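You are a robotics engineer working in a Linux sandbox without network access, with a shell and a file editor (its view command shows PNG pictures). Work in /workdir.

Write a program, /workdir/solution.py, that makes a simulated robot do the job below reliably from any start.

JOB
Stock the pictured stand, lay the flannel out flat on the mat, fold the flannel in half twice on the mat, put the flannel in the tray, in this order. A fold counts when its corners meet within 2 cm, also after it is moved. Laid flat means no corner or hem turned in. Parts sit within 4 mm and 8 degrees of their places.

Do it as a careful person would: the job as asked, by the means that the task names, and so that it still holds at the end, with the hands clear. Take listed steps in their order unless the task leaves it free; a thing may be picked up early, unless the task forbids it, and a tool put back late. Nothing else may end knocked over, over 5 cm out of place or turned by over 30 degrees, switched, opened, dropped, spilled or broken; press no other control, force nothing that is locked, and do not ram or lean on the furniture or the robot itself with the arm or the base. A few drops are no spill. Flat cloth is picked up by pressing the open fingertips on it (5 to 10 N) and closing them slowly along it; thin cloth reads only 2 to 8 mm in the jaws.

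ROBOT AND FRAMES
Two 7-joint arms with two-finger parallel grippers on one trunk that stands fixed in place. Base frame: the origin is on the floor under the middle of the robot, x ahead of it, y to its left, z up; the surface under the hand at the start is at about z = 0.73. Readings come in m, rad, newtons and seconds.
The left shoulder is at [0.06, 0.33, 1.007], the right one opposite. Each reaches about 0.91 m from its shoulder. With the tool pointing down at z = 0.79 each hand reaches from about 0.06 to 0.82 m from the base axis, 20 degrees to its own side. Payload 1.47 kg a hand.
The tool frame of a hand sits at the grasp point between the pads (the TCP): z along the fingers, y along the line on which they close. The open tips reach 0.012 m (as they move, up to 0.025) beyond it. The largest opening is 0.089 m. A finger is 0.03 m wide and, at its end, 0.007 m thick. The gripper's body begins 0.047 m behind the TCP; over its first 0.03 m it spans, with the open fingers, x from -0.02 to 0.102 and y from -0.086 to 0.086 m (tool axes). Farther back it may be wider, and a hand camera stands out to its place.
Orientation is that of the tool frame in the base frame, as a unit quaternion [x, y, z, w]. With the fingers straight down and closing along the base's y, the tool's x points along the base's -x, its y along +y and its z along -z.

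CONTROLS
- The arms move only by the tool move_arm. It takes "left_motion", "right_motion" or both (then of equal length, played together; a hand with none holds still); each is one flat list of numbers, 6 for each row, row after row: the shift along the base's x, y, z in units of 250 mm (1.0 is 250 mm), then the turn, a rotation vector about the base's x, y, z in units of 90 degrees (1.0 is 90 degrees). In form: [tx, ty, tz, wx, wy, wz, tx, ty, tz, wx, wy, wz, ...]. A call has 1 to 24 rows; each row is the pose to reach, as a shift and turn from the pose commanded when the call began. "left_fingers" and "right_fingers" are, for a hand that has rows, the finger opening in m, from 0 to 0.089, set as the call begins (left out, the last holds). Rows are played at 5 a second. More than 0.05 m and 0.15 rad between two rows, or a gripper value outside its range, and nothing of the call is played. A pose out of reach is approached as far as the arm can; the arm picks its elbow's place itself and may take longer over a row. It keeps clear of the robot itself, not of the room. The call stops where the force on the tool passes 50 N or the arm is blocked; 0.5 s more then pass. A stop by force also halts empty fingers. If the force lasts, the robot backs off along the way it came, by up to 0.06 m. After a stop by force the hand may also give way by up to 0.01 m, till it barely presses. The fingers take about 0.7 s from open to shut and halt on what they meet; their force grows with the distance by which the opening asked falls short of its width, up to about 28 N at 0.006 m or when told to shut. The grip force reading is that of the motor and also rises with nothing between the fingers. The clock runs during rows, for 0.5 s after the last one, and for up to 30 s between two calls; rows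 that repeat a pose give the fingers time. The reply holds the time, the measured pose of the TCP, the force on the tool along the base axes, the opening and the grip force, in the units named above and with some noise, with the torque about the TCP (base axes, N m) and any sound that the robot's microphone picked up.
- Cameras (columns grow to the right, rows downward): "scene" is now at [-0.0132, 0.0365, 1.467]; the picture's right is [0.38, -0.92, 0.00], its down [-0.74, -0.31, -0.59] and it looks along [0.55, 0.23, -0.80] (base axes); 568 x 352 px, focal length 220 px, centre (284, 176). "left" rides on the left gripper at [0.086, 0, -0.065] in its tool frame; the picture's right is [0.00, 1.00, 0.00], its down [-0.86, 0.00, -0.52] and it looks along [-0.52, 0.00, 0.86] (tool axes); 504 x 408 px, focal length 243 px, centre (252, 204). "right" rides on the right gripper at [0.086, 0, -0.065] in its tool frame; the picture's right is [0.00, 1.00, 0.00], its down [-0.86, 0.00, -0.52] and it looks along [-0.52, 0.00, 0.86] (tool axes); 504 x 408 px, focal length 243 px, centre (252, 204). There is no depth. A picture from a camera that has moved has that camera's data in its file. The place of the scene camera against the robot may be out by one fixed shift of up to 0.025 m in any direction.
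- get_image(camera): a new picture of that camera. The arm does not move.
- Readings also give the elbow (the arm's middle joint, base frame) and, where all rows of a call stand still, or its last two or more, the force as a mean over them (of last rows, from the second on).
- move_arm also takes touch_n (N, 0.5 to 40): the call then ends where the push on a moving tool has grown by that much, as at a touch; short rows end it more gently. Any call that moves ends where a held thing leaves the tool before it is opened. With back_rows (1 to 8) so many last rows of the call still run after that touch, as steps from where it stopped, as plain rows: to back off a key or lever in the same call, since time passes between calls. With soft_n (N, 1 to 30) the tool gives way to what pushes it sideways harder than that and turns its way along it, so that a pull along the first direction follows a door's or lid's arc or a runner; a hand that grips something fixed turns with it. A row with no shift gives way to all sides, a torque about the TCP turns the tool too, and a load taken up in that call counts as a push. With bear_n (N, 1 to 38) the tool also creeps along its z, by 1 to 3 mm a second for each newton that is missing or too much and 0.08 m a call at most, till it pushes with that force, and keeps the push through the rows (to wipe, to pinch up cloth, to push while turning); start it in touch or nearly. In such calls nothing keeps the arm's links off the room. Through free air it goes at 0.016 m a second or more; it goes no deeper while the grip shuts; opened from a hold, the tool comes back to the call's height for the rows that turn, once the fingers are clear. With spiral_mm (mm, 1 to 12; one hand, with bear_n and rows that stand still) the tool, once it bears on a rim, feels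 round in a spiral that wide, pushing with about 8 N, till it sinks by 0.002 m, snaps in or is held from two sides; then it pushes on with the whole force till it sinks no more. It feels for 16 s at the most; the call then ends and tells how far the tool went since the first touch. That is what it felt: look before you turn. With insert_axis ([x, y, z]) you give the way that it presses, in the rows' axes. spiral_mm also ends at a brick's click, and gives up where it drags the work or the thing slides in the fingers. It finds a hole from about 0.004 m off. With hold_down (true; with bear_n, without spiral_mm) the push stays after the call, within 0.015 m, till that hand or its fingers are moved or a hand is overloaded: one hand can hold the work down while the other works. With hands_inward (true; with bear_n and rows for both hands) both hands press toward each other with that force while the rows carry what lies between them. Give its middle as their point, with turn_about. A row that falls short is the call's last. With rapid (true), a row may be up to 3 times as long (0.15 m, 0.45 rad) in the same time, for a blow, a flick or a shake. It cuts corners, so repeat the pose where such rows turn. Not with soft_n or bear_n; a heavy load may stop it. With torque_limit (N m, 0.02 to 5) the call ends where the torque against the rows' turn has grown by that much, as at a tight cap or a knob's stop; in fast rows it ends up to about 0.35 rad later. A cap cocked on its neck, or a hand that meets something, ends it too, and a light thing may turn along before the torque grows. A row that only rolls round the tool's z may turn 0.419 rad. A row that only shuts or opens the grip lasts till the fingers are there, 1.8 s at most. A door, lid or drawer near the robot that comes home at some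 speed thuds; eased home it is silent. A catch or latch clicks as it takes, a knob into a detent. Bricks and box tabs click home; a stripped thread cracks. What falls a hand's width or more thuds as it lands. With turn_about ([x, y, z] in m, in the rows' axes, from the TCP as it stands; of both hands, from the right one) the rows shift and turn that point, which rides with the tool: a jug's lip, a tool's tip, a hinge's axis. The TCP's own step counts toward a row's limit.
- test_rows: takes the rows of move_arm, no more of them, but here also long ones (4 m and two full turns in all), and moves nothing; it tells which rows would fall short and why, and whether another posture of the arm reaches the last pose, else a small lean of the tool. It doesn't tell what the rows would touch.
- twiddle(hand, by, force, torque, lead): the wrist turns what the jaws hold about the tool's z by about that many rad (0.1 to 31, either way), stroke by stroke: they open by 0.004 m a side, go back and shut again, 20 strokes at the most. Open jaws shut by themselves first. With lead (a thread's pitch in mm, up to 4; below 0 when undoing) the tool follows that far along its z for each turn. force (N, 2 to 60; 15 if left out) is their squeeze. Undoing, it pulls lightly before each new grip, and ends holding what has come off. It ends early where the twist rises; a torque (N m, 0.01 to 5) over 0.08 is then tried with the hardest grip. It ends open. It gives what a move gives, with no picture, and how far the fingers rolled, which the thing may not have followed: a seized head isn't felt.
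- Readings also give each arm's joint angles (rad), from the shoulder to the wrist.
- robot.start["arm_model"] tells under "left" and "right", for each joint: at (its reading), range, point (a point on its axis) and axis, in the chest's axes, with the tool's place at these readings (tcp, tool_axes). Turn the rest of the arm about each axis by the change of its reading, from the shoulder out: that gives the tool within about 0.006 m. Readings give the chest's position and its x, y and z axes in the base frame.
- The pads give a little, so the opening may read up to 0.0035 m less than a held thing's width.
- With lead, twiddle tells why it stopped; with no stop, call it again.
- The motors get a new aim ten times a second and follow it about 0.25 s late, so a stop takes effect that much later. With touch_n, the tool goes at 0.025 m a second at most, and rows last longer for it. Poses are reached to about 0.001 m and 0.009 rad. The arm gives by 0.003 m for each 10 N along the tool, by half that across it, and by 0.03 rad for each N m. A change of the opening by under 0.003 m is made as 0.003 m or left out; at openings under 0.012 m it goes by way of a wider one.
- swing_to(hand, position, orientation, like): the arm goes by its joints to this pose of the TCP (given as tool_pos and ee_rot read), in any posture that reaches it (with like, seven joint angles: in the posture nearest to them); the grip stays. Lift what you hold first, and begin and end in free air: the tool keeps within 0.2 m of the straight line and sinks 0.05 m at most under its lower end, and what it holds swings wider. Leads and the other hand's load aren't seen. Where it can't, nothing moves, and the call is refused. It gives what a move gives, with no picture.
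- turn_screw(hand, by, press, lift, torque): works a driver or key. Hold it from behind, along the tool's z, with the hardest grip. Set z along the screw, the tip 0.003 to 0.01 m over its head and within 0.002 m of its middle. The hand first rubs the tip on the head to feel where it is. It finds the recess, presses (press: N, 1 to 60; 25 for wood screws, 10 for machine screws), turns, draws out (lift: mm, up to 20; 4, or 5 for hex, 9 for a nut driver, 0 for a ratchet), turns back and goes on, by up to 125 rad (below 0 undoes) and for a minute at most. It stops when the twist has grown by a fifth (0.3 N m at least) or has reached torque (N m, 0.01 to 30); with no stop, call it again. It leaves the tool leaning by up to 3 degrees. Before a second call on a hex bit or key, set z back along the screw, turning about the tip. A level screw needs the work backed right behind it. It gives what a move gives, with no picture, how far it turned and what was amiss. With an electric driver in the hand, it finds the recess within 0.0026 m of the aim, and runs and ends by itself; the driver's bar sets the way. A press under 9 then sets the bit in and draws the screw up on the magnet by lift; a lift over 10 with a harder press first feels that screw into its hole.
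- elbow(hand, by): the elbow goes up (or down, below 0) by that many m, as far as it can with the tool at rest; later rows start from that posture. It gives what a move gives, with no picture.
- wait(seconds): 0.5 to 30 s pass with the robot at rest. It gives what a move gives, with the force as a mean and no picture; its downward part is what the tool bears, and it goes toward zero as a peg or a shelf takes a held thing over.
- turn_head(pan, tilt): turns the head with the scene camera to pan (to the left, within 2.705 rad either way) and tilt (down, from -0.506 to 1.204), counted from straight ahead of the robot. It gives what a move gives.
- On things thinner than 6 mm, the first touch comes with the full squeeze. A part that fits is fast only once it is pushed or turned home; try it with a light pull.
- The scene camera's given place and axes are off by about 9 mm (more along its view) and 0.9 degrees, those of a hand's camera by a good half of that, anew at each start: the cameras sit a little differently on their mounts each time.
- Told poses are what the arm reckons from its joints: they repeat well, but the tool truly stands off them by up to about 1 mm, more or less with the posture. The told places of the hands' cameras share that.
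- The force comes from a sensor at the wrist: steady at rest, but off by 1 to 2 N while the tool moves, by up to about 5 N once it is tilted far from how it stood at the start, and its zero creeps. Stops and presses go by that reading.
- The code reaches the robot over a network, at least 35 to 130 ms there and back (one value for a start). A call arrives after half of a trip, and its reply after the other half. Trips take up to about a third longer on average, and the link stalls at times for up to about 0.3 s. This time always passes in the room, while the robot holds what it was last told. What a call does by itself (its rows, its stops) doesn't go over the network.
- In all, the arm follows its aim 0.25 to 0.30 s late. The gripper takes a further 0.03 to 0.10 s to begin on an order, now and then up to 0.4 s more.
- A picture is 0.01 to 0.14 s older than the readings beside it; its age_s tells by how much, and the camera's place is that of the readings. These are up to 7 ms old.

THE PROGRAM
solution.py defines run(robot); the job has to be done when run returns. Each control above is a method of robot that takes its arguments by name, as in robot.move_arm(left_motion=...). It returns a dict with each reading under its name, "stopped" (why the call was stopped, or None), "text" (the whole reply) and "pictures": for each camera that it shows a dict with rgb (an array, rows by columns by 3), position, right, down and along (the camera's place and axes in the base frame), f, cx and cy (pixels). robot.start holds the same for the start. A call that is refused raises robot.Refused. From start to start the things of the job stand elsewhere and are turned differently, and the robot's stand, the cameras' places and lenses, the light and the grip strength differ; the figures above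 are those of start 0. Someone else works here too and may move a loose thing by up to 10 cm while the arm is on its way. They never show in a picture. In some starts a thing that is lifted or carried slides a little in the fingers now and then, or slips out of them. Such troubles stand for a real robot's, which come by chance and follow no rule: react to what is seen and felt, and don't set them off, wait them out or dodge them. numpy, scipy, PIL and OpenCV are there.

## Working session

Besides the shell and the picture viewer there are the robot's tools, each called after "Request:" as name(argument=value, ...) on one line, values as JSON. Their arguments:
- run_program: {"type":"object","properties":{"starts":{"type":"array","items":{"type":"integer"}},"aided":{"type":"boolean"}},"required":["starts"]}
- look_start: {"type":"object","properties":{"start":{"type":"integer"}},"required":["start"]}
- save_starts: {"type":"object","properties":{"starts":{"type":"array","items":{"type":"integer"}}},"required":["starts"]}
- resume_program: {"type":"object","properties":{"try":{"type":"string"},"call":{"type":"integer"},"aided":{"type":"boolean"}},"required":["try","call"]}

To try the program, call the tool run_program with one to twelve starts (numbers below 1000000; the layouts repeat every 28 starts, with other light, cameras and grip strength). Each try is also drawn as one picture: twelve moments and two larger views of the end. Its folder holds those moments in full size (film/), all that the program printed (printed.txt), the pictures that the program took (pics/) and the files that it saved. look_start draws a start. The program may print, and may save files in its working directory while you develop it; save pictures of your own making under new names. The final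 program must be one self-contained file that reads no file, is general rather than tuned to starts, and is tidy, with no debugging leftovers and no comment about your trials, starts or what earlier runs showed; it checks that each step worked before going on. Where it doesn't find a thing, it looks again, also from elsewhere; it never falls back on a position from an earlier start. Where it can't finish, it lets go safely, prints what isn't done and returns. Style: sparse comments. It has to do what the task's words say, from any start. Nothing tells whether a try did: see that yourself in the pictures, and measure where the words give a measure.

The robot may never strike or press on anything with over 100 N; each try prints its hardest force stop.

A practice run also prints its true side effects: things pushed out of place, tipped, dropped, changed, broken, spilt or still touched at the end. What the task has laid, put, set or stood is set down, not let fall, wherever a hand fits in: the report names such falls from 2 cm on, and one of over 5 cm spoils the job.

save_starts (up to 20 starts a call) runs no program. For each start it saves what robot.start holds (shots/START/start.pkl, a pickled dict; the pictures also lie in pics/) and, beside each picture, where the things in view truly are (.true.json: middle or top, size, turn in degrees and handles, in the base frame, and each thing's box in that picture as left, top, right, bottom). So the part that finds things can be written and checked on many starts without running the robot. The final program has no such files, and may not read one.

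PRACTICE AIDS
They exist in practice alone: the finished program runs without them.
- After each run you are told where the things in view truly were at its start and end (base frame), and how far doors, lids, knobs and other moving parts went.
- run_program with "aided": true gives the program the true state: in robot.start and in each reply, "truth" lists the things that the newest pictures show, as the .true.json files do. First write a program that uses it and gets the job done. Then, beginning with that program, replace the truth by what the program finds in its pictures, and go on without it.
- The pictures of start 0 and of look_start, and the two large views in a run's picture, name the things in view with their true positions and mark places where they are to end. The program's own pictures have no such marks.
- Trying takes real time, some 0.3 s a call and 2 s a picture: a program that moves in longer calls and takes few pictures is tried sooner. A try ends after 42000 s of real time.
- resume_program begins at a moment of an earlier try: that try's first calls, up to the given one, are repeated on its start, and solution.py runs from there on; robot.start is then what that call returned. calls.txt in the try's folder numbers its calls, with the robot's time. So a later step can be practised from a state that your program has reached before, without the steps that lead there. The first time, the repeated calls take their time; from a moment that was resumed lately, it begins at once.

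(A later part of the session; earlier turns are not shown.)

```bash
cd /workdir && cat src/50_cloth.py
```

```text
# ---------------------------------------------------------------- handling the flannel

# depth: how far in from a hem or crease the cloth is held. overlap: how far in from its side. gap, gathered: the openings
# between which the pressed fingers gather a ridge. drift: how far the hand moves inward meanwhile, so that the outer finger
# sweeps an edge up. tilt: sets both fingertips down. press: the push. rise: how far the hand lifts off before it shuts.
# top: the cloth's height.
Bite = namedtuple("Bite", "depth overlap gap gathered drift tilt press rise top")
HEM = Bite(0.034, 0.012, 0.044, 0.012, 0.016, 0.02, 6, 0, 0.002)
SHEET = Bite(0.018, 0.012, 0.04, 0.012, 0, 0, 6, 0, 0.002)
CREASE = Bite(0.018, 0.012, 0.052, 0.026, 0, 0, 8, 0.0075, 0.004)
LAYERS = Bite(0.018, 0.017, 0.04, 0.028, 0, 0, 6, 0.009, 0.004)
PACKET = Bite(0.036, 0.012, 0.048, 0.012, 0.018, 0.04, 7, 0, 0.007)
LEANS = sorted(grid(np.linspace(-0.7, 0.7, 15), np.linspace(-0.4, 0.4, 9)), key=lambda lean: lean ** 2 @ [1, 3])
Stop = namedtuple("Stop", "place height yaw")
Spot = namedtuple("Spot", "middle way run_up")
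Step = namedtuple("Step", "do worked repeatable height top name")


class Pinch(namedtuple("Pinch", "hand mark offset inset yaw inward bite cost")):
    """A pinch beside a mark, which is a point of the flannel's outline."""

    @staticmethod
    def across(hand, mark, along, inward, bite, flip, inset=0.0):
        offset = inward * (bite.depth - bite.gap / 2) * (bite.drift > 0) + along * (bite.overlap + inset)
        yaw = wrap(angle_of(along) + flip, azimuth(hand, mark + offset) - PI)
        return Pinch(hand, mark, offset, inset, yaw, inward, bite, 1.0 * (flip != 0) + 20 * inset)

    @property
    def held(self):
        return self.mark + self.offset + self.inward * self.bite.drift

    def with_bite(self, **changes):
        return self._replace(bite=self.bite._replace(**changes))

    def pose(self, z):
        return Pose.by_point(vec(self.mark + self.offset, z), self.yaw, self.inward * self.bite.tilt)


def abreast(middle, facing, span):
    """The places of the two hands side by side."""
    return {hand: middle + side * span / 2 * left_of(heading(facing)) for hand, side in zip(HANDS, (1, -1))}


def trailing(length, run_up, floor=0.0):
    """How far short of their last place, and how high, the hands pass as they lay down cloth that hangs by length.
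    The lower hem touches down at a glancing angle, so that it is dragged out straight and not turned under."""
    return [(length + run_up, length + 0.04), (length + run_up, length + 0.006), (length - 0.025, length - 0.019),
            (0.03, floor + 0.035), (0.012, floor + 0.016), (0, floor + 0.008)]


class Hands:
    """Pinches, carries and lets go of cloth."""

    def __init__(self, bench):
        self.bench, self.rig = bench, bench.rig
        self.holding, self.missed, self.touched = {}, [], False

    # ---- planning

    def lack(self, hand, pose, gap):
        """By how much reach and room fall short at a pose, in m."""
        elbow_room = norm((pose.point([0, 0, -0.25]) - SHOULDER[hand])[:2]) - 0.225
        slacks = [reach_slack(hand, pose) - 0.012, elbow_room, 0.08 * (wrist_slack(hand, pose) - 0.28),
                  3 * self.bench.hand_room(pose, gap, 0, floor=TABLE - 0.005)]
        return -sum(min(0, slack) for slack in slacks)

    def strain(self, pinch):
        """How awkward a pinch is: more so over the board's edge or where one has missed, impossible over the tray's rim."""
        pose, partner = pinch.pose(self.bench.support(pinch.held) + 0.005), other_hand(pinch.hand)
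        swept = pose.point(grid((-0.017, 0, 0.017), np.linspace(-1, 1, 9) * (pinch.bite.gap / 2 + 0.009), [tip_reach(0)]))
        tray, board, lack = self.bench[TRAY].inset(swept), self.bench[BOARD].inset(swept), self.lack(pinch.hand, pose, pinch.bite.gap)
        if lack > 0.008 or tray.min() < 0.004 and tray.max() > 0 or partner in self.holding and apart(pose, self.rig.aim[partner]) < 0.008:
            return np.inf
        misses = sum(norm(pinch.held - other.held) < 0.03 and abs(wrap(pinch.yaw - other.yaw, 0, PI)) < 0.3 for other in self.missed)
        return pinch.cost + 0.6 * misses + 100 * lack + 2 * (board.min() < 0 < board.max())

    def posture(self, hand, stop, way):
        """The most upright pose for a stop, leaning along the way rather than aside, with its cost."""
        best = (np.inf, None)
        for ahead, aside in LEANS:
            cost = ahead ** 2 + 3 * aside ** 2
            if cost > best[0]:
                break
            height = TABLE + stop.height + 0.017 * (abs(ahead) + abs(aside))
            pose = Pose.by_point(vec(stop.place, height), stop.yaw, ahead * way + aside * left_of(way))
            best = min(best, (cost + 200 * self.lack(hand, pose, 0.028), pose), key=lambda option: option[0])
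        crossed = max(0, -stop.place[1] * np.sign(SHOULDER[hand][1]) - 0.3)
        return best[0] + 8 * crossed, best[1]

    def routes(self, stops, way):
        """The hands' poses for their stops, and how awkward they are at the worst."""
        postures = {hand: [self.posture(hand, stop, way) for stop in stops[hand]] for hand in stops}
        routes = {hand: [pose for _, pose in postures[hand]] for hand in stops}
        crowding = max(max(0, 0.012 - apart(a, b)) for a, b in zip(*routes.values())) if len(routes) > 1 else 0
        return routes, sum(max(cost for cost, _ in postures[hand]) for hand in stops) + 1000 * crowding

    def best_pair(self, options, stops_of, way, limit):
        """The easiest pair of pinches, of each hand's options, with which the stops can be reached; with its cost."""
        rated = [[(self.strain(pinch), pinch) for pinch in options[hand]] for hand in HANDS]
        best = (limit, None)
        for (first, left), (second, right) in sorted(itertools.product(*rated), key=lambda pair: pair[0][0] + pair[1][0])[:12]:
            if first + second >= best[0]:
                break
            pair = {"left": left, "right": right}
            best = min(best, (first + second + self.routes(stops_of(pair), way)[1], pair), key=lambda option: option[0])
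        return best

    # ---- handling

    def holds(self):
        """Whether each hand that had cloth still has it."""
        kept = {hand: pinch for hand, pinch in self.holding.items() if self.rig.gap(hand) > 0.001}
        whole, self.holding = len(kept) == len(self.holding), kept
        return whole

    def tips(self, hand):
        return self.rig.pose(hand).point([0, 0, tip_reach(0)])

    def hover(self, pinch):
        arrived = self.bench.travel(pinch.hand, pinch.pose(self.bench.support(pinch.held) + 0.06), fingers=pinch.bite.gap)
        if arrived:
            self.rig.raise_elbow(pinch.hand)
        else:
            self.missed.append(pinch)
        return arrived

    def press(self, pinches):
        """Sets the open fingertips on the cloth. Returns whether they bear on it."""
        rig, force, self.touched = self.rig, max(pinch.bite.press for pinch in pinches), True
        rig.move({pinch.hand: [pinch.pose(self.bench.support(pinch.held) + pinch.bite.top + 0.003)] for pinch in pinches}, step=0.012, rest=1)
        return self.bear([pinch.hand for pinch in pinches], force)

    def bear(self, hands, force):
        return any(self.rig.stay(hands, 7, bear_n=force) and all(self.rig.force(hand)[2] > 0.4 * force for hand in hands) for _ in range(3))

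    def tilt_down(self, pinch):
        """Tilts a hand that presses on a heap of cloth till its outer finger touches the ground beside it."""
        rig, hand, gap = self.rig, pinch.hand, pinch.bite.gap
        for _ in range(2):
            ends = rig.pose(hand).point(grid([0], (-gap / 2 - 0.003, gap / 2 + 0.003), [tip_reach(gap)]))
            aloft = ends[:, 2].min() - self.bench.support(pinch.held)
            dbg("  aloft", hand, round(aloft * 1000, 1))
            if aloft > 0.001:
                pinch = pinch.with_bite(tilt=pinch.bite.tilt + min(0.15, (aloft + 0.0005) / (gap + 0.006)))
                rig.go(hand, pinch.pose(self.tips(hand)[2]), rest=1)
                self.bear([hand], pinch.bite.press)
            else:
                break

    def close(self, pinches, bearing):
        """Closes the pressed fingers step by step and lifts a little. Returns whether each hand has caught cloth."""
        rig, bite, hands = self.rig, pinches[0].bite, [pinch.hand for pinch in pinches]
        steps = max(1, round((bite.gap - bite.gathered) / 0.008))
        for opening in np.linspace(bite.gap, bite.gathered, steps + 1)[1:]:
            if bearing:
                rig.move({pinch.hand: [rig.aim[pinch.hand].moved(vec(pinch.inward * bite.drift / steps, 0))] for pinch in pinches},
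                         fingers=opening, bear_n=bite.press)
                bearing = not rig.now["stopped"]
        if bearing:
            if bite.rise:
                rig.move({hand: [rig.aim[hand].moved(bite.rise * UP)] for hand in hands}, rest=1)
            rig.stay(hands, 1, fingers=0)
            dbg("  shut", [rig.gap(hand) for hand in hands])
            dbg_look(self, "shut", hands)
        rig.move({pinch.hand: [Pose.by_point(self.tips(pinch.hand) + 0.02 * UP, pinch.yaw)] for pinch in pinches}, step=0.008, rest=1)
        dbg("pinch", bearing, hands, [rig.gap(hand) for hand in hands])
        self.holding.update((pinch.hand, pinch) for pinch in pinches if bearing and 0.0015 <= rig.gap(pinch.hand) < 0.016)
        empty = [pinch for pinch in pinches if pinch.hand not in self.holding]
        self.missed += empty
        if empty:
            rig.stay([pinch.hand for pinch in empty], 3, fingers=bite.gap)
        return not empty

    def take_tip(self, pinch):
        """Goes over a tip of the flannel, follows it if it has shifted and pinches it. Returns whether the hand holds it."""
        for _ in range(4):
            if self.strain(pinch) == np.inf or not self.hover(pinch):
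                break
            into = unit(pinch.held - pinch.mark)
            near = Outline(self.rig.look(pinch.hand), pinch.mark, 0.24, self.bench.support(pinch.held) - TABLE + pinch.bite.top)
            tip = near.tip_near(pinch.mark, into)
            dbg("near", pinch.hand, None if tip is None else (tip - pinch.mark) * 1000, corner_truth(pinch.mark if tip is None else tip))
            if tip is not None and self.strain(pinch._replace(mark=tip)) < np.inf:
                pinch = pinch._replace(mark=tip)
            if near.covers(pinch.mark + pinch.offset):
                bearing = self.press([pinch])
                if bearing and pinch.bite.drift and not near.covers(pinch.mark + pinch.offset - pinch.inward * pinch.bite.gap / 2):
                    self.tilt_down(pinch)
                if self.close([pinch], bearing):
                    return True
                pinch = pinch._replace(offset=pinch.offset + 0.007 * into)
            elif near.found:
                pinch = pinch._replace(mark=near.outermost(pinch.mark, -into))
            else:
                break
        self.missed.append(pinch)
        return False

    def take_together(self, pinches):
        """Pinches with the hovering hands at once. Returns whether each has a full ridge of cloth."""
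        return self.close(pinches, self.press(pinches)) and all(self.rig.gap(pinch.hand) > 0.00215 for pinch in pinches)

    def take_layers(self, crease, hems):
        """Pinches two layers at their open hems. Lifting their crease first raises one arch in both."""
        rig = self.rig
        lowest = 0.036 if rig.gap(crease.hand) > 0.003 else 0.044
        for higher, gap in ((0, hems.bite.gap), (0.01, 0.036), (0.02, 0.034)):
            self.holding.pop(hems.hand, None)
            rig.stay(hems.hand, 2, fingers=gap)
            rig.move({crease.hand: [Pose.by_point(vec(crease.held, TABLE + lowest + higher), crease.yaw)]}, step=0.008, rest=2)
            if self.take_together([hems.with_bite(gap=gap)]) and 0.0034 < rig.gap(hems.hand) < 0.008:
                return self.holds()
        return False

    def take_both(self, pair, outline):
        """Pinches with both hands, if the flannel still lies as outlined. Returns whether both hold it."""
        self.bench.park("left")
        if not (self.hover(pair["right"]) and self.hover(pair["left"]) and outline.unmoved([self.rig.look(hand) for hand in HANDS])):
            return False
        if pair["right"].bite is LAYERS:
            return self.take_together([pair["left"]]) and self.take_layers(pair["left"], pair["right"])
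        return self.take_together(list(pair.values()))

    def carry(self, stops, way, step, rest=0, **options):
        """Takes the held cloth through stops. Returns whether all went well."""
        done = self.rig.move(self.routes(stops, way)[0], step=step, rest=rest, **options)
        if not done and self.rig.bumped():
            self.bench.bumps += 1
        return self.holds() and (done or "touch_n" in options)

    def release(self, way, sweep=0.0):
        """Opens the hands and lifts them; with a sweep, the rear fingers first stroke the pinched hem flat."""
        rig, hands = self.rig, sorted(self.holding)
        ends = {hand: Stop(self.tips(hand)[:2], self.tips(hand)[2] - TABLE, rig.aim[hand].yaw) for hand in hands}
        middle = np.mean([end.place for end in ends.values()], 0)
        rig.stay(hands, 2, fingers=0.028)
        self.holding = {}
        strokes = [([(0.005, 0), (0.5 * sweep, -0.004), (sweep, -0.004)], 0.006)] if sweep else []
        for path, step in strokes + [([(sweep + 0.004, 0.012), (sweep + 0.012, 0.05)], 0.014)]:
            self.carry({hand: [Stop(end.place + way * ahead + 0.16 * min(ahead, sweep) * unit(end.place - middle), end.height + up, end.yaw)
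                               for ahead, up in path] for hand, end in ends.items()}, way, step, rest=1)

    def let_go(self):
        """Sets down whatever cloth the hands still hold; what hangs from them is trailed over the mat toward the robot."""
        self.holds()
        for hand in set(HANDS) - set(self.holding):
            if self.holding:
                self.rig.go(hand, self.rig.aim[hand].moved(0.03 * UP), fingers=0.03)
                self.bench.park(hand)
        if self.holding:
            pinches, mat = dict(self.holding), self.bench[MAT].p
            middle = np.mean([self.tips(hand) for hand in pinches], 0)
            way, end, up = -unit(sum(pinch.inward for pinch in pinches.values())), middle[:2], middle[2] - TABLE
            path = []
            if up > 0.08:
                way, end = vec(-1, 0), vec(mat[0] - 0.13, np.clip(middle[1], mat[1] - 0.05, mat[1] + 0.03))
                path.append((min(up, 0.3) - 0.02, up))
            path.append((0, self.bench.support(end) - TABLE + 0.012))
            self.carry({hand: [Stop(self.tips(hand)[:2] + end - middle[:2] - short * way, height, self.rig.aim[hand].yaw)
                               for short, height in path] for hand in pinches}, way, 0.025, rest=1)
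< truncated lines 262-326 >
...).with_bite(drift=HEM.drift * (share < 0.5))

    @staticmethod
    def laying(pair, spot, span):
        """The stops that trail the hanging flannel onto the mat, from its far side toward the robot."""
        facing, length = angle_of(-spot.way), SIDE - HEM.depth
        turn = wrap(facing + PI / 2 - angle_of(pair["left"].mark - pair["right"].mark))
        path = [(length - 0.07, length + 0.04)] + trailing(length, spot.run_up)
        middle = spot.middle + left_of(spot.way) * (pair["left"].inset - pair["right"].inset) / 2
        return {hand: [Stop(abreast(middle - (short + SIDE / 2 - length) * spot.way, facing, span)[hand], up,
                            wrap(facing + PI / 2, pinch.yaw + turn, PI)) for short, up in path] for hand, pinch in pair.items()}

    def lifting(self, pair, spot, span):
        """The stops that lift the held hem from where the hands are and turn it across the spot."""
        tips, stops = {hand: self.tips(hand)[:2] for hand in HANDS}, {hand: [] for hand in HANDS}
        across, middle = tips["left"] - tips["right"], (tips["left"] + tips["right"]) / 2
        top = {hand: laying[0] for hand, laying in self.laying(pair, spot, span).items()}
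        goal, turn = (top["left"].place + top["right"].place) / 2, wrap(angle_of(spot.way) - PI / 2 - angle_of(across))
        for share, rise in ((0, 0.2), (0.15, 0.45), (0.4, 0.7), (0.7, 0.9), (1, 1)):
            places = abreast(middle + share * (goal - middle), angle_of(-spot.way) - (1 - share) * turn, span + (1 - rise) * (norm(across) - span))
            for hand in HANDS:
                stops[hand].append(Stop(places[hand], top[hand].height * rise, pair[hand].yaw + share * (top[hand].yaw - pair[hand].yaw)))
        return stops

    def choose(self, outline, spot):
        """The best pinches at the two ends of a hem, in the order in which to make them; None if no hem can be taken."""
        def stops_of(pair):
            return {hand: stops[2::4] for hand, stops in self.laying(pair, spot, SIDE - 2 * HEM.overlap).items()}

        def joins(ends, *tips):
            return all(any(norm(tip.p - end) < 0.045 for end in ends) for tip in tips)

        # Taking the edge just laid again only helps a flannel that is nearly open; an open one gains by being turned over.
        again = np.interp(outline.area / SIDE ** 2, (0.84, 0.88, 0.94, 0.97), (3, -1, -1, 2.5)) + 1.5 * self.repeats
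        loose = outline.open_side()
        hems = sorted(((cost + again * joins(self.laid_edge, a, b) - 3 * joins(loose, a, b), a, b) for cost, a, b in outline.hems()),
                      key=lambda hem: hem[0])
        best = (hems[0][0] + 4 if hems else 0, None, False)
        for (cost, a, b), (first, second) in itertools.product(hems, (HANDS, HANDS[::-1])):
            turn = abs(wrap(angle_of(spot.way) - PI / 2 - angle_of(a.p - b.p if first == "left" else b.p - a.p)))
            cost += 0.3 * turn
            if cost < best[0] and turn < 1.9:
                options = {first: list(self.pinches(first, a, 1)), second: list(self.pinches(second, b, -1))}
                strain, pair = self.best_pair(options, stops_of, -spot.way, best[0] - cost)
                if pair:
                    best = (cost + strain, [pair[first], pair[second]][::1 if a.angle < b.angle else -1], joins(self.laid_edge, a, b))
        dbg("choose %.2f" % best[0], best[1] and [(p.hand, p.mark, round(p.yaw, 2), p.bite.drift > 0, corner_truth(p.mark)) for p in best[1]])
        self.repeats = (self.repeats + 1) * best[2]
        return best[1]

    def take_hem(self, first, second):
        """Pinches one tip, draws it aside if the other hand needs the room, and pinches the other."""
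        self.bench.park(second.hand)
        if not self.take_tip(first):
            return False
        away = unit(first.mark - second.mark)
        for shift in np.arange(0, 0.13, 0.02):
            stop = Stop(self.holding[first.hand].held + away * shift, 0.02 + 0.012 * (shift > 0), first.yaw)
            pose = self.posture(first.hand, stop, away)[1]
            if min(apart(pose, second.pose(TABLE + up)) for up in (0, 0.06)) > 0.025:
                break
        if shift > 0 and not self.carry({first.hand: [stop]}, away, 0.02, rest=1):
            return False
        return self.take_tip(second) and len(self.holding) == 2

    def lay(self, pair, spot):
        """Lifts the held hem, draws it taut and lays the flannel on the spot."""
        way, widest = -spot.way, SIDE + 0.008 - sum(HEM.overlap + pinch.inset for pinch in pair.values())
        span = min(norm(self.tips("left") - self.tips("right")), widest - 0.015)
        while span < 0.25 and self.routes(self.lifting(pair, spot, span), way)[1] > 2:
            span += 0.02
        if not self.carry(self.lifting(pair, spot, span), way, 0.035, rest=2):
            return
        if not self.carry({hand: stops[:1] for hand, stops in self.laying(pair, spot, widest).items()}, way, 0.003, touch_n=4):
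            return
        dbg("stretched", span, norm(self.tips("left") - self.tips("right")), self.rig.gap("left"), self.rig.gap("right"))
        laying = self.laying(pair, spot, norm(self.tips("left") - self.tips("right")) - 0.005)
        if not self.carry({hand: stops[:3] for hand, stops in laying.items()}, way, 0.025, rest=3):
            return
        dbg_look(self, "hang")
        if self.carry({hand: stops[3:] for hand, stops in laying.items()}, way, 0.026, rest=2):
            self.place, self.laid_edge, self.missed = spot.middle, [self.tips(hand)[:2] + 0.02 * spot.way for hand in HANDS], []
            self.release(spot.way, HEM.depth + 0.026)

    def draw(self, outline):
        """Draws a tip of the flannel out, and toward the place where both hands reach well."""
        shift, mat, options = (self.HANDY + self.bench[MAT].p[:2]) / 2 - outline.middle, self.bench[MAT].p[:2], []
        for tip, hand, side in itertools.product(outline.tips, HANDS, (1, -1)):
            outward = unit(tip.p - outline.middle)
            goal = np.clip(tip.p + shift + 0.05 * outward, mat - 0.17, mat + 0.17)
            for pinch in self.pinches(hand, tip, side):
                stop = Stop(goal, 0.03, wrap(pinch.yaw, azimuth(hand, goal) - PI))
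                if abs(stop.yaw - pinch.yaw) < 1:
                    options.append((self.strain(pinch) + tip.angle - 15 * outward @ (goal - tip.p), pinch, stop))
        options = [(cost + self.posture(pinch.hand, stop, pinch.inward)[0], pinch, stop)
                   for cost, pinch, stop in sorted(options, key=lambda option: option[0])[:12] if cost < np.inf]
        if not options:
            raise Trouble("the flannel lies where no hand can pinch it")
        _, pinch, stop = min(options, key=lambda option: option[0])
        dbg("draw", pinch.hand, pinch.mark, stop.place, corner_truth(pinch.mark))
        self.bench.park(other_hand(pinch.hand))
        if self.take_tip(pinch) and self.carry({pinch.hand: [stop]}, pinch.inward, 0.015, rest=1):
            self.place = (outline.middle + stop.place) / 2

    def spread(self, outline):
        """One step toward a flat flannel: a hem is taken and laid afresh or, if none can be, a tip is drawn out."""
        spot = self.spot(PI, SIDE, SIDE, 0.08)
        dbg("spot", spot.middle - self.bench[MAT].p[:2], spot)
        pinches = self.choose(outline, spot)
        if pinches is None:
            self.draw(outline)
        elif self.take_hem(*pinches):
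            self.lay({pinch.hand: pinch for pinch in pinches}, spot)
        return True

    def is_flat(self, outline):
        """Whether it lies open and square on the mat, with the corner that will end up on top not curled up."""
        if outline.unevenness() > 0.011 + self.leeway or self.bench[MAT].inset(outline.corners).min() < -0.012:
            return False
        corner, allowed = outline.corners[2], 0.0065 + 0.003 * self.doubts
        curl = outline.curl(corner, self.bench.view_of("left", corner, 0.13, -1.0, 1.0))
        dbg("curl %.1f shear %.1f" % (1000 * curl, 1000 * outline.shear()), corner_truth(corner))
        self.doubts = 0 if max(curl, 0.8 * outline.shear()) < allowed else self.doubts + 1
        return self.doubts == 0

    # ---- folding and stowing

    def moving(self, pair, spot):
        """The stops that lift the flannel by a crease till it hangs, and trail it down on a spot."""
        left, right = (pair[hand].held for hand in HANDS)
        turn, length = wrap(angle_of(spot.way) + PI / 2 - angle_of(left - right), 0, PI), SIDE / 2 - SHEET.depth
        aside = left_of(spot.way) * (sum(pinch.offset for pinch in pair.values()) @ turned(-turn).apply(vec(left_of(spot.way), 0))[:2]) / 2
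        end = spot.middle + spot.way * (length - SIDE / 4) + aside
        floor = self.bench.support(spot.middle) - TABLE + pair["left"].bite.top / 2
        path = [((left + right) / 2, length + 0.04, 0)]
        path += [(end - spot.way * short, up, turn) for short, up in trailing(length, spot.run_up, floor)]
        span = norm(left - right) * (1.01 if pair["right"].bite.rise else 0.99)
        return {hand: [Stop(abreast(place, angle_of(left - right) - PI / 2 + twist, span)[hand], up, pinch.yaw + twist)
                       for place, up, twist in path] for hand, pinch in pair.items()}

    def take_up(self, outline, marks, bites, spot):
        """Lifts the flannel by the line between two marks and brings it to where it starts to trail. Returns whether it did."""
        along = unit(marks[1] - marks[0])
        options = {hand: [Pinch.across(hand, mark, side * along, left_of(along), bite, flip, inset)
                          for flip, inset in grid((0, PI), (0, 0.017, 0.034, 0.05) if bite is SHEET else [0])]
                   for hand, mark, bite, side in zip(HANDS, marks, bites, (1, -1))}
        cost, pair = self.best_pair(options, lambda pair: self.moving(pair, spot), spot.way, 12)
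        dbg("plan", round(cost, 2), spot, pair and [(p.mark, round(p.yaw, 2)) for p in pair.values()])
        if not (pair and self.take_both(pair, outline)):
            return False
        self.place = spot.middle
        return self.carry({hand: stops[:2] for hand, stops in self.moving(pair, spot).items()}, spot.way, 0.022, rest=1)

    def lay_down(self, spot):
        """Trails the hanging flannel onto a spot. Returns whether both hands brought it there."""
        dbg_look(self, "high")
        stops = self.moving(self.holding, spot)
        if not (self.carry({hand: stops[hand][1:3] for hand in HANDS}, spot.way, 0.02, rest=2)
                and self.carry({hand: stops[hand][3:] for hand in HANDS}, spot.way, 0.024, rest=1)):
            return False
        dbg_look(self, "down")
        self.place, self.laid_edge = spot.middle, [self.tips(hand)[:2] + 0.02 * spot.way for hand in HANDS]
        self.release(spot.way)
        return True

    def first_fold(self, outline):
        """Lifts the flannel by its middle so that its halves hang together, and lays it down as a strip with the crease on the left."""
        spot = self.spot(PI / 2, SIDE / 2, SIDE, 0.11)
        return self.take_up(outline, outline.midline(2), (SHEET, SHEET), spot) and self.lay_down(spot)

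    def second_fold(self, outline):
        """Folds the strip in the same way, to a packet with the new crease toward the robot."""
        spot = self.spot(PI, SIDE / 2, SIDE / 2, 0.11)
        return self.take_up(outline, outline.midline(3), (CREASE, LAYERS), spot) and self.lay_down(spot)

    def even_out(self, outline):
        """Hangs the packet from its crease and lays it down again, which draws the slack out of its layers."""
        spot = self.spot(PI, SIDE / 2, SIDE / 2, 0.11)
        return self.take_up(outline, outline.crease_ends(), (PACKET, PACKET), spot) and self.lay_down(spot)

    def stow(self, outline):
        """Carries the packet by its crease and draws it into the tray over the far rim."""
        def spot_in(tray):
            return Spot(tray.p[:2], -heading(tray_heading(tray)), 0.08)

        tray = Clearer(self.bench).find_tray()
        if not self.take_up(outline, outline.crease_ends(), (PACKET, PACKET), spot_in(tray)):
            return False
        seen = find_level(TRAY, [self.rig.look(hand) for hand in HANDS], tray.p, np.arange(0, PI / 2, 0.04))
        dbg("tray from above", seen.score, against_truth(seen))
        if seen.score > 0.3 and 0.008 < norm(seen.p - tray.p) < 0.13:
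            tray = self.bench.note(seen)
        return self.lay_down(spot_in(tray))

    def is_strip(self, outline):
        return outline.is_folded(SIDE / 2, SIDE, self.leeway)

    def is_packet(self, outline):
        return outline.is_folded(SIDE / 2, SIDE / 2, self.leeway)

    @staticmethod
    def is_loose_packet(outline):
        return outline.is_folded(SIDE / 2, SIDE / 2, 0.022)

    def is_stowed(self, outline):
        tray = fit(self.bench[TRAY], [outline.view], (8, 6, 4, 3, 2), LEVEL)
        dbg("tray at last", tray.score, against_truth(tray), tray.inset(outline.points).min())
        inside = tray.score > 0.3 and tray.inset(outline.points).min() > 0.003
        return inside and outline.is_folded(SIDE / 2, SIDE / 2, self.leeway + 0.001)

    def run(self):
        """Does one step at a time and looks. A step that fails is repeated if it can be; else the flannel is laid out afresh."""
        def untouched_sheet(outline):
            return not self.touched and outline.unevenness() < 0.016

        def untouched_strip(outline):
            return not self.touched and outline.is_folded(SIDE / 2, SIDE, self.leeway + 0.004)

        steps = [Step(self.spread, self.is_flat, None, 0.42, HEM.top, "lay the flannel out flat"),
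                 Step(self.first_fold, self.is_strip, untouched_sheet, 0.35, CREASE.top, "fold the flannel once"),
                 Step(self.second_fold, self.is_loose_packet, untouched_strip, 0.28, PACKET.top, "fold the flannel again"),
                 Step(self.even_out, self.is_packet, self.is_loose_packet, 0.28, PACKET.top, "bring the flannel's corners together"),
                 Step(self.stow, self.is_stowed, self.is_loose_packet, 0.3, PACKET.top, "put the flannel in the tray")]
        self.bench.lowest = TABLE + 0.13
        Clearer(self.bench).run()
        done, stalls, outline = 0, 0, self.look()
        for count in range(self.MOST_STEPS):
            step, self.touched, self.leeway = steps[done], False, 0.0003 * max(0, count - 8)
            finished = step.do(outline)
            self.let_go()
            outline = self.look(step.height, step.top)
            if finished and step.worked(outline):
                done, stalls = done + 1, 0
            elif done and stalls < 2 and step.repeatable(outline):
                stalls += 1
            else:
                done = 0
            dbg("STEP", step.name, "->", done, "t=%.0f" % self.rig.now["t"])
            if done == len(steps):
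                return
        raise Trouble("it could not " + steps[done].name)
```

```bash
cd /workdir && cat src/90_main.py src/45_room.py src/40_outline.py
```

```text
# ---------------------------------------------------------------- the job

def run(robot):
    bench = Bench(Rig(robot))
    try:
        bench.survey()
    except Exception as trouble:
        print(f"Neither the stand nor the flannel is done: {trouble}.")
        return
    for worker, undone in ((Stocker(bench), "The stand is not fully stocked"), (Folder(bench), "The flannel is not folded and in the tray")):
        try:
            worker.run()
        except Exception as trouble:
            print(f"{undone}: {trouble}.")
            dbg(__import__("traceback").format_exc()[-900:])
            bench.bumps = 0
            with contextlib.suppress(Trouble, robot.Refused):
                worker.let_go()
    with contextlib.suppress(Trouble, robot.Refused):
        for hand in HANDS:
            bench.park(hand)

# ---------------------------------------------------------------- making room on the mat

def footprint(thing):
    return thing.point(grid(np.linspace(-1, 1, 9), np.linspace(-1, 1, 9), [0]) * thing.shape.size / 2)


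def shifted(thing, shift, turn):
    return Thing(thing.shape, thing.p + vec(shift, 0), turned(turn) * thing.rot)


def tray_heading(tray):
    """The one of the tray's two ways along which the wrists can lay the flannel in."""
    return wrap(tray.yaw, -0.25, PI / 2)


class Clearer:
    """Slides the tray and the leaflet off the mat, by less than would put them out of place."""
    MOST_SHIFT = 0.042

    def __init__(self, bench):
        self.bench, self.rig = bench, bench.rig

    def find_tray(self):
        bench, place = self.bench, self.bench[TRAY].p
        for attempt in range(4):
            views = [bench.view_of("right", place, 0.33 + 0.03 * attempt, yaw - attempt, 0.15) for yaw in (-1.6, -0.5)[:1 + (attempt > 0)]]
            tray = find_level(TRAY, views, place, np.arange(0, PI / 2, 0.04))
            dbg("tray", tray.score, against_truth(tray))
            if tray.score > 0.4 and norm(tray.p - place) < 0.04:
                return bench.note(tray)
            place = tray.p if tray.score > 0.3 else place
        return bench[TRAY]

    def check_leaflet(self, goal):
        bench, front = self.bench, goal.point([-0.12, 0, 0])[:2]
        bench.park("right")
        leaflet = find_leaflet([bench.view_of("left", front + [0, y], 0.34, -PI / 2, 0.1) for y in (-0.08, 0.08)], goal)
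        dbg("leaflet", leaflet.score, against_truth(leaflet), leaflet.p, leaflet.yaw, "goal", goal.p, goal.yaw)
        if leaflet.score > 0.2:
            bench.note(leaflet)

    def tray_goal(self, tray):
        """Where the tray is least in the way and well turned; None if it is good enough where it is."""
        def cost(place):
            hull = footprint(place)
            crowding = max(0, self.bench[MAT].inset(hull).max()) + max(0, 0.01 - self.bench[LEAFLET].distance(hull).min())
            return crowding + 0.2 * max(0, abs(tray_heading(place) + 0.25) - 0.4)

        goals = [(shifted(tray, (0, -shift), turn), 0.1 * shift + 0.01 * abs(turn))
                 for shift, turn in grid(np.linspace(0, self.MOST_SHIFT, 5), np.linspace(-0.4, 0.4, 17))]
        goal = min(goals, key=lambda option: cost(option[0]) + option[1])[0]
        return goal if cost(goal) < cost(tray) - 0.012 else None

    def slide_tray(self, tray, goal):
        """Takes the tray by its rim and slides it."""
        rig, bench, options = self.rig, self.bench, []
        for side, flip in grid(np.arange(4) * PI / 2, (-PI / 2, PI / 2)):
            rim = vec(heading(side) * (TRAY.size[0] / 2 - 0.003), -0.001)
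            yaw = wrap(tray.yaw + side + flip, azimuth("right", tray.point(rim)) - PI)
            poses = [Pose.by_point(place.point(rim), yaw + wrap(place.yaw - tray.yaw)) for place in (tray, goal)]
            if all(within_reach("right", pose) and bench.hand_room(pose, 0.04, 0, skip=[TRAY]) > 0 for pose in poses):
                options.append((heading(tray.yaw + side) @ [0.3, 1] + 0.1 * abs(yaw - rig.aim["right"].yaw), poses))
        if not options:
            return
        start, end = min(options, key=lambda option: option[0])[1]
        if not bench.travel("right", start.moved(0.04 * UP), fingers=0.035):
            return
        seen = fit(tray, [rig.look("right")], (6, 4, 3, 2), LEVEL)
        dbg("tray again", seen.score, seen.p - tray.p, "goal", goal.p - tray.p, goal.yaw - tray.yaw)
        if seen.score > 0.3 and norm(seen.p - tray.p) < 0.008 and rig.go("right", start, step=0.005, rest=1, touch_n=6):
            rig.stay("right", 2, fingers=0.014)
            rig.stay("right", 2, fingers=0)
            dbg("tray grip", rig.gap("right"), rig.force("right"))
            if rig.gap("right") > 0.001:
                rig.go("right", end, step=0.004, rest=2, touch_n=15)
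            dbg("tray slid", rig.gap("right"), rig.force("right"), rig.pose("right").p - end.p)
            rig.stay("right", 3, fingers=0.03)
        rig.go("right", rig.pose("right").moved(0.05 * UP), step=0.02, rest=1)

    def pusher(self, hand, start, end):
        """Poses before and after a push on the leaflet's front in which only the fingertips touch it."""
        bench, way = self.bench, heading(self.bench[LEAFLET].yaw)
        body = hand_points(0.0, 0.0)[hand_points(0.0, 0.0)[:, 2] < -0.03]
        for lean, turn in sorted(grid((0.2, 0.35, 0.5), np.arange(-1.6, 1.7, 0.4)), key=lambda pair: pair[0] + 0.2 * abs(pair[1])):
            yaw = wrap(angle_of(way) + turn, azimuth(hand, start) - PI)
            tips = vec(way, 0) * (0.015 * abs(np.cos(turn)) + 0.007 * abs(np.sin(turn)))
            before, touching, after = (Pose.by_point(place - tips, yaw, lean * way) for place in (start - vec(0.02 * way, 0), start, end))
            if within_reach(hand, before) and within_reach(hand, after) and bench.room(touching.point(body)) > 0:
                return before, after
        return None

    def push_leaflet(self):
        """Pushes the leaflet back and square with the fingertips of both hands, low on its front."""
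        rig, bench, leaflet = self.rig, self.bench, self.bench[LEAFLET]
        if bench[MAT].inset(footprint(leaflet)).max() < 0.003:
            return
        turn = np.clip(-leaflet.yaw, -0.3, 0.3)
        goal = shifted(leaflet, 0.034 * heading(leaflet.yaw + turn / 2), turn)
        pushes = {hand: self.pusher(hand, *(place.point([-0.0855, side, -0.1025]) for place in (leaflet, goal)))
                  for hand, side in zip(HANDS, (0.13, -0.13))}
        dbg("pushes", [push and (push[0].p, push[0].yaw, push[0].lean) for push in pushes.values()])
        if all(pushes.values()) and all(bench.travel(hand, pushes[hand][0], fingers=0) for hand in HANDS):
            rig.move({hand: [pushes[hand][1]] for hand in HANDS}, step=0.004, rest=1, touch_n=18)
            dbg("pushed", rig.now["stopped"], rig.force("left"), rig.force("right"))
            rig.move({hand: [rig.aim[hand].moved([-0.03, 0, 0.08])] for hand in HANDS}, step=0.02)
            self.check_leaflet(goal)

    def run(self):
        self.bench.park("left")
        for _ in range(2):
            tray = self.find_tray()
            goal = self.tray_goal(tray)
            if goal is None:
                break
            self.slide_tray(tray, goal)
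            after = self.find_tray()
            if norm(after.p - tray.p) > 0.004 or abs(wrap(after.yaw - tray.yaw, 0, PI / 2)) > 0.05:
                break
        self.push_leaflet()


# ---------------------------------------------------------------- seeing the flannel

Tip = namedtuple("Tip", "p index angle ways")


def purple(view):
    """Above 0 where a pixel has the flannel's colour."""
    _, red, green = view.tones.transpose(2, 0, 1)
    return np.minimum(red - green - 0.4, 3 * np.minimum(-green - 0.1, red + 0.03))


def crossing(first, second):
    """Where the lines through two runs of points cross."""
    normals = [np.linalg.svd(points - points.mean(0))[2][1] for points in (first, second)]
    return np.linalg.lstsq(normals, [normal @ points.mean(0) for normal, points in zip(normals, (first, second))], rcond=None)[0]


class Outline:
    """The flannel's outline on the table as one picture shows it, counter-clockwise."""
    STEP = 0.002

    def __init__(self, view, middle, size, height):
        self.view, self.plan = view, Plan(middle, size, 0.0012, TABLE + height)
        image, seen = self.plan.draw(view, purple(view))
        labels, count = ndimage.label(ndimage.binary_opening((image > 0) & seen, iterations=1))
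        sizes = np.bincount(labels.ravel(), minlength=2)[1:]
        self.mask = ndimage.binary_fill_holes(labels == np.argmax(sizes) + 1)
        self.area, self.tips = self.mask.sum() * self.plan.cell ** 2, []
        self.found = self.whole = self.area > 0.0008
        if self.found:
            self.trace(cv2.distanceTransform(np.pad(seen[1:-1, 1:-1], 1).astype(np.uint8), cv2.DIST_L2, 3) * self.plan.cell)

    def trace(self, margin):
        pixels = max(cv2.findContours(self.mask.astype(np.uint8), cv2.RETR_EXTERNAL, cv2.CHAIN_APPROX_NONE)[0], key=len)[:, 0]
        points = ndimage.gaussian_filter1d(self.plan.place(pixels), 1.0, axis=0, mode="wrap")
        points = points if cv2.contourArea(points.astype(np.float32), True) > 0 else points[::-1]
        run = vec(0, np.cumsum(norm(np.roll(points, -1, 0) - points)))
        self.points = np.column_stack([np.interp(np.arange(0, run[-1], self.STEP), run, vec(column, column[0])) for column in points.T])
        self.inside = self.plan.places[self.mask][::7]
        self.middle = self.inside.mean(0)
        open_view = sample(margin, self.plan.pixel(self.points)[None])[0] > 0.005
        self.whole, self.seen = open_view.all(), open_view
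        ahead, behind = (np.roll(self.points, -k, 0) - self.points for k in (14, -14))
        angles = (angle_of(behind.T) - angle_of(ahead.T)) % (2 * PI)
        sharpest = (angles == ndimage.minimum_filter1d(angles, 15, mode="wrap")) & ndimage.minimum_filter1d(open_view, 15, mode="wrap")
        self.tips = [self.tip_at(index, angles[index]) for index in np.flatnonzero(sharpest & (angles < 2.5))]

    def tip_at(self, index, angle):
        legs = {side: self.points[(index + side * np.arange(3, 18)) % len(self.points)] for side in (1, -1)}
        p, sharp = self.points[index], crossing(*legs.values())
        p = sharp if norm(sharp - p) < 0.005 else p
        return Tip(p, index, angle, {side: unit(leg[6:].mean(0) - p) for side, leg in legs.items()})

    def covers(self, place):
        return sample(self.mask.astype(np.uint8), self.plan.pixel(place)[None, None])[0, 0] > 0

    @cached_property
    def box(self):
        """The corners of the smallest rectangle round the outline: near left, near right, far right, far left."""
        corners = cv2.boxPoints(cv2.minAreaRect(self.points.astype(np.float32))).astype(float)
        corners = corners[np.argsort(angle_of((corners - self.middle).T))]
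        return np.roll(corners, -np.argmax([unit(corners[k] - corners[(k + 1) % 4]) @ heading(1.4) for k in range(4)]), 0)

    @cached_property
    def corners(self):
        return np.array([self.tip_at(np.argmin(norm(self.points - corner)), PI / 2).p for corner in self.box])

    @property
    def size(self):
        """The width and the length of that rectangle, as the robot faces it."""
        return norm(self.box[1:3] - self.box[:2])

    def unevenness(self):
        """By how much the outline falls short of the flat flannel's, in m."""
        sides, diagonals = norm(np.roll(self.corners, -1, 0) - self.corners), norm(self.corners[:2] - self.corners[2:])
        return max(SIDE - sides.min(), 1.414 * SIDE - diagonals.mean(), SIDE - self.area / SIDE)

    def beside(self, side, shares):
        """The points of the outline at these shares of the way along a side: 0 near, 1 right, 2 far, 3 left."""
        start, end = self.box[side % 4], self.box[(side + 1) % 4]
        return self.points[[np.argmin(norm(self.points - start - share * (end - start))) for share in shares]]

    def shear(self):
        """By how much the right side is ahead of the left one, either way."""
        sides = [self.beside(side, np.linspace(0.1, 0.9, 25)) for side in range(4)]
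        corners = np.array([crossing(sides[k - 1], sides[k]) for k in range(4)])
        return np.ptp(norm(corners[:2] - corners[2:])) / 1.414

    def midline(self, side):
        """The points of a side and of the opposite one that lie halfway between the other two."""
        shares = np.linspace(0.08, 0.24, 9)
        inner = np.array([(self.beside(side + 1, run) + self.beside(side + 3, 1 - run)).mean(0) / 2 for run in (shares, 1 - shares)])
        way = unit(inner[1] - inner[0])
        return np.array([inner[0] + way * ((self.beside(side + k, (0.45, 0.5, 0.55)).mean(0) - inner[0]) @ way) for k in (0, 2)])

    def crease_ends(self):
        """The ends of the near side, left and right; stray corners further back do not shift them."""
        near, shares = self.beside(0, np.linspace(0.1, 0.9, 25)), np.linspace(0.1, 0.35, 12)
        along = np.linalg.svd(near - near.mean(0))[2][0]
        return np.array([near.mean(0) + along * ((side.mean(0) - near.mean(0)) @ along) for side in (self.beside(3, 1 - shares), self.beside(1, shares))])

    def curl(self, corner, view):
        """About how high a corner stands: by that much it seems to stick out in a low view from over the cloth."""
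        low = Outline(view, corner, 0.34, self.plan.z - TABLE)
        points = low.points[low.seen] if low.found else np.zeros((0, 2))
        beyond = np.array([-cv2.pointPolygonTest(self.points.astype(np.float32), tuple(point), True) for point in points])
        tip, hems = beyond[norm(points - corner) < 0.035], beyond[np.abs(norm(points - corner) - 0.09) < 0.03]
        return tip.max() - np.median(hems) if len(tip) and len(hems) else 0.0

    def is_folded(self, width, length, leeway):
        """Whether it is a rectangle of this size; layers that do not meet make it larger and leave its corners empty."""
        excess = self.size - [width, length] - 0.002
        return bool((np.abs(excess) < 0.0095 + leeway).all() and self.area > (0.962 - 4 * leeway) * self.size.prod())

    def open_side(self):
        """The ends of the side at which a strip or a packet unfolds; none if it is neither."""
        return self.box[1:3] if self.is_folded(SIDE / 2, SIDE, 0.035) else self.box[2:] if self.is_folded(SIDE / 2, SIDE / 2, 0.025) else []

    def outermost(self, place, way):
        """The point of the outline near a place that sticks out most along a way."""
        offsets = self.points - place
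        return self.points[np.argmax(offsets @ way - 8 * norm(offsets) ** 2)]

    def unmoved(self, views):
        """Whether new pictures show each side of the outline where it was."""
        ahead = np.roll(self.points, -4, 0) - np.roll(self.points, 4, 0)
        inward = 0.008 * left_of(ahead.T).T / norm(ahead)[:, None]
        seen, agrees = np.zeros((2, len(ahead)), bool)
        for view in views:
            inner, outer = (view.project(np.insert(self.points + side * inward, 2, self.plan.z, 1)) for side in (1, -1))
            shown = view.shows(inner) & view.shows(outer)
            seen |= shown
            agrees |= shown & (sample(purple(view), inner[None])[0] > 0) & (sample(purple(view), outer[None])[0] < 0)
        sides = [seen & (inward @ unit(a - b) > 0.006) for a, b in zip(self.box, np.roll(self.box, 1, 0))]
        dbg("unmoved", [(side.sum(), agrees[side].sum()) for side in sides])
        return all(agrees[side].mean() > 0.4 for side in sides if side.sum() > 20)

    def tip_near(self, place, into):
        """The nearest tip from which the cloth lies the way into; None if there is none."""
        tips = [tip for tip in self.tips if norm(tip.p - place) < 0.03 and tip.angle < 2.2 and unit(tip.ways[1] + tip.ways[-1]) @ unit(into) > 0.6]
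        return min(tips, key=lambda tip: norm(tip.p - place)).p if tips else None

    def hems(self):
        """Pairs of tips that may be the two ends of a hem, the likeliest first, each with a cost."""
        found, count, spread = [], len(self.points), rises(self.area / SIDE ** 2, 0.35, 0.7)
        for a, b in itertools.permutations(self.tips, 2):
            length = norm(b.p - a.p)
            if (b.index - a.index) % count < 0.55 * count and 0.1 < length < SIDE + 0.02:
                outside = np.mean((self.inside - a.p) @ left_of(unit(b.p - a.p)) < -0.004)
                blunt = sum(2 * rises(tip.angle, 1.7, 2.5) + 0.8 * abs(tip.angle - 0.6 - spread) for tip in (a, b))
                found.append((blunt + 14 * outside + abs(SIDE - length) * (4 + 14 * spread) + 25 * max(0, 0.16 - length), a, b))
        return sorted(found, key=lambda hem: hem[0])
```

```bash
cd /workdir && sed -n 195,275p src/50_cloth.py; cat dev/t_plan.py; cat dev/hist.py
```

```text
            else:
                break
        self.missed.append(pinch)
        return False

    def take_together(self, pinches):
        """Pinches with the hovering hands at once. Returns whether each has a full ridge of cloth."""
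        return self.close(pinches, self.press(pinches)) and all(self.rig.gap(pinch.hand) > 0.00215 for pinch in pinches)

    def take_layers(self, crease, hems):
        """Pinches two layers at their open hems. Lifting their crease first raises one arch in both."""
        rig = self.rig
        lowest = 0.036 if rig.gap(crease.hand) > 0.003 else 0.044
        for higher, gap in ((0, hems.bite.gap), (0.01, 0.036), (0.02, 0.034)):
            self.holding.pop(hems.hand, None)
            rig.stay(hems.hand, 2, fingers=gap)
            rig.move({crease.hand: [Pose.by_point(vec(crease.held, TABLE + lowest + higher), crease.yaw)]}, step=0.008, rest=2)
            if self.take_together([hems.with_bite(gap=gap)]) and 0.0034 < rig.gap(hems.hand) < 0.008:
                return self.holds()
        return False

    def take_both(self, pair, outline):
        """Pinches with both hands, if the flannel still lies as outlined. Returns whether both hold it."""
        self.bench.park("left")
        if not (self.hover(pair["right"]) and self.hover(pair["left"]) and outline.unmoved([self.rig.look(hand) for hand in HANDS])):
            return False
        if pair["right"].bite is LAYERS:
            return self.take_together([pair["left"]]) and self.take_layers(pair["left"], pair["right"])
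        return self.take_together(list(pair.values()))

    def carry(self, stops, way, step, rest=0, **options):
        """Takes the held cloth through stops. Returns whether all went well."""
        done = self.rig.move(self.routes(stops, way)[0], step=step, rest=rest, **options)
        if not done and self.rig.bumped():
            self.bench.bumps += 1
        return self.holds() and (done or "touch_n" in options)

    def release(self, way, sweep=0.0):
        """Opens the hands and lifts them; with a sweep, the rear fingers first stroke the pinched hem flat."""
        rig, hands = self.rig, sorted(self.holding)
        ends = {hand: Stop(self.tips(hand)[:2], self.tips(hand)[2] - TABLE, rig.aim[hand].yaw) for hand in hands}
        middle = np.mean([end.place for end in ends.values()], 0)
        rig.stay(hands, 2, fingers=0.028)
        self.holding = {}
        strokes = [([(0.005, 0), (0.5 * sweep, -0.004), (sweep, -0.004)], 0.006)] if sweep else []
        for path, step in strokes + [([(sweep + 0.004, 0.012), (sweep + 0.012, 0.05)], 0.014)]:
            self.carry({hand: [Stop(end.place + way * ahead + 0.16 * min(ahead, sweep) * unit(end.place - middle), end.height + up, end.yaw)
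                               for ahead, up in path] for hand, end in ends.items()}, way, step, rest=1)

    def let_go(self):
        """Sets down whatever cloth the hands still hold; what hangs from them is trailed over the mat toward the robot."""
        self.holds()
        for hand in set(HANDS) - set(self.holding):
            if self.holding:
                self.rig.go(hand, self.rig.aim[hand].moved(0.03 * UP), fingers=0.03)
                self.bench.park(hand)
        if self.holding:
            pinches, mat = dict(self.holding), self.bench[MAT].p
            middle = np.mean([self.tips(hand) for hand in pinches], 0)
            way, end, up = -unit(sum(pinch.inward for pinch in pinches.values())), middle[:2], middle[2] - TABLE
            path = []
            if up > 0.08:
                way, end = vec(-1, 0), vec(mat[0] - 0.13, np.clip(middle[1], mat[1] - 0.05, mat[1] + 0.03))
                path.append((min(up, 0.3) - 0.02, up))
            path.append((0, self.bench.support(end) - TABLE + 0.012))
            self.carry({hand: [Stop(self.tips(hand)[:2] + end - middle[:2] - short * way, height, self.rig.aim[hand].yaw)
                               for short, height in path] for hand in pinches}, way, 0.025, rest=1)
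            self.holding = pinches
            self.release(way, 0.03)


class Folder(Hands):
    """Spreads the flannel, folds it twice and lays it in the tray."""
    HANDY = vec(0.38, 0.16)
    MOST_STEPS = 28

    def __init__(self, bench):
        super().__init__(bench)
        self.place, self.laid_edge = bench[MAT].p[:2], []
        self.repeats, self.doubts, self.leeway = 0, 0, 0.0

import sys; sys.path.insert(0,'/workdir/dev')
from t_cloth import *
import builtins, lib
class Box:
    def __init__(s, m, yaw, l, w): s.middle=m; s.box = s.corners = np.array([m+turned(yaw).apply([x*l/2,y*w/2,0])[:2] for x,y in ((-1,1),(-1,-1),(1,-1),(1,1))])
    def midline(s,k): return np.array([s.box[k]+s.box[(k+1)%4],s.box[(k+2)%4]+s.box[(k+3)%4]])/2
    def crease_ends(s): return s.box[:2]
def cleared(s):
    b=bench_of(s); b.wall=b[MAT].p[1]+.6; c=Clearer(b)
    tray=b[TRAY]; g=c.tray_goal(tray)
    if g: b.note(g)
    L=b[LEAFLET]; L=b.note(Thing(LEAFLET,L.p,turned(wrap(L.yaw,0,PI))))
    if b[MAT].inset(footprint(L)).max()>.003:
        turn=np.clip(-L.yaw,-.3,.3); b.note(shifted(L,.039*heading(L.yaw+turn/2),turn))
    st=b[STAND]; intr=b[MAT].inset(st.hull()).max()
    if intr>.02: b.note(shifted(st,(0,intr),0))
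    return b
if __name__=='__main__':
  for s in map(int, sys.argv[1:] or range(28)):
    b=cleared(s); t0=time.time(); out=['%2d'%s]
    f=Folder(b); spot=f.spot(PI,SIDE,SIDE,.08); t1=time.time()-t0; m,psi=spot.middle,angle_of(-spot.way); o=Box(m,psi,SIDE,SIDE); C=o.box
    out.append('%s %.2f in %.3f r%.2f'%(np.round(m,2),psi,b[MAT].inset(C).min(),spot.run_up))
    pair={'left':Pinch.across('left',C[0],unit(C[1]-C[0]),heading(psi),HEM,0),'right':Pinch.across('right',C[1],unit(C[0]-C[1]),heading(psi),HEM,0)}
    r,cost=f.routes(f.laying(pair,spot,.311),heading(psi)); out.append('lay %.2f'%cost)
    o.tips=[Tip(C[k],0,PI/2,{1:unit(C[(k+1)%4]-C[k]),-1:unit(C[k-1]-C[k])}) for k in range(4)]; out.append('flip '+' '.join('%.1f'%min(f.strain(p) for p in f.pinches(h,o.tips[k],sd)) for h,k,sd in (('right',2,1),('left',3,-1))))
    vp=[viewpoint(C[2],.13,-1+t,1.0) for t in (0,-.3,.3)]; out.append('vp '+''.join('01'[bool(within_reach('left',p) and b.hand_room(p)>.015)] for p in vp))
    f.take_both=lambda *a: False; logs=[]
    f.spot.__func__.__globals__['dbg']=lambda *a: logs.append(a)
    b.park=lambda h:0; b.travel=lambda *a,**k:False
    def rep(n): _,cost,sp,ps=logs[-1]; out.append('%s %.2f %s r%.2f'%(n,cost,sp.middle.round(2),sp.run_up)); return sp.middle,sp.way
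    f.first_fold(o); mid,way=rep('f1'); f.second_fold(Box(mid,wrap(angle_of(way)+PI/2,0,PI),SIDE,SIDE/2)); mid,way=rep('f2')
    Clearer.find_tray=lambda self: self.bench[TRAY]
    f.even_out(Box(mid,wrap(angle_of(way),0,PI),SIDE/2,SIDE/2)); mid,way=rep('ev')
    f.stow(Box(mid,wrap(angle_of(way),0,PI),SIDE/2,SIDE/2)); rep('st')
    builtins.print(' | '.join(out),'%.1f %.0fs'%(t1,time.time()-t0),flush=True)
"""hist.py run...: one line per step: what was held, result"""
import sys,re
for r in sys.argv[1:]:
    print('==',r); held=[]; gaps=[]; out=''
    for l in open('/workdir/runs/%s/log.txt'%r):
        if l.startswith('near'): last=l.split()[1][0]+':'+re.search(r'c\d\[.*',l).group(0).replace(' ','')
        elif l.startswith('choose'): held.append('%s/%s'%(l.split()[1],''.join('FR'['False' in x] for x in re.findall(r'(True|False)',l)))); last=''
        elif l.startswith('pinch'): held.append((globals().get('last') or '')+' g'+','.join('%.1f'%(1000*float(x)) for x in re.findall(r'0\.\d+',l))); last=''
        elif l.startswith('stretched'): held.append('s%.0f'%(1000*float(l.split()[2])))
        elif l.startswith('outline'):
            m=re.search(r'uneven ([\d.]+).*open ([\d.]+) top [\d.]+ (.*)own (.*)',l)
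            out='u%.0f o%s %sz%s'%(float(m.group(1)),m.group(2),m.group(3),[int(c.split(',')[2]) for c in m.group(4).split()]) if m else l[:40].strip()
        elif l.startswith('STEP'): print(' ',' '.join(held),'=>',out,l.split('->')[1].strip()); held=[]
        elif l.startswith(('!!','The ','Neither')): held.append('['+l.strip()[:50]+']')
```

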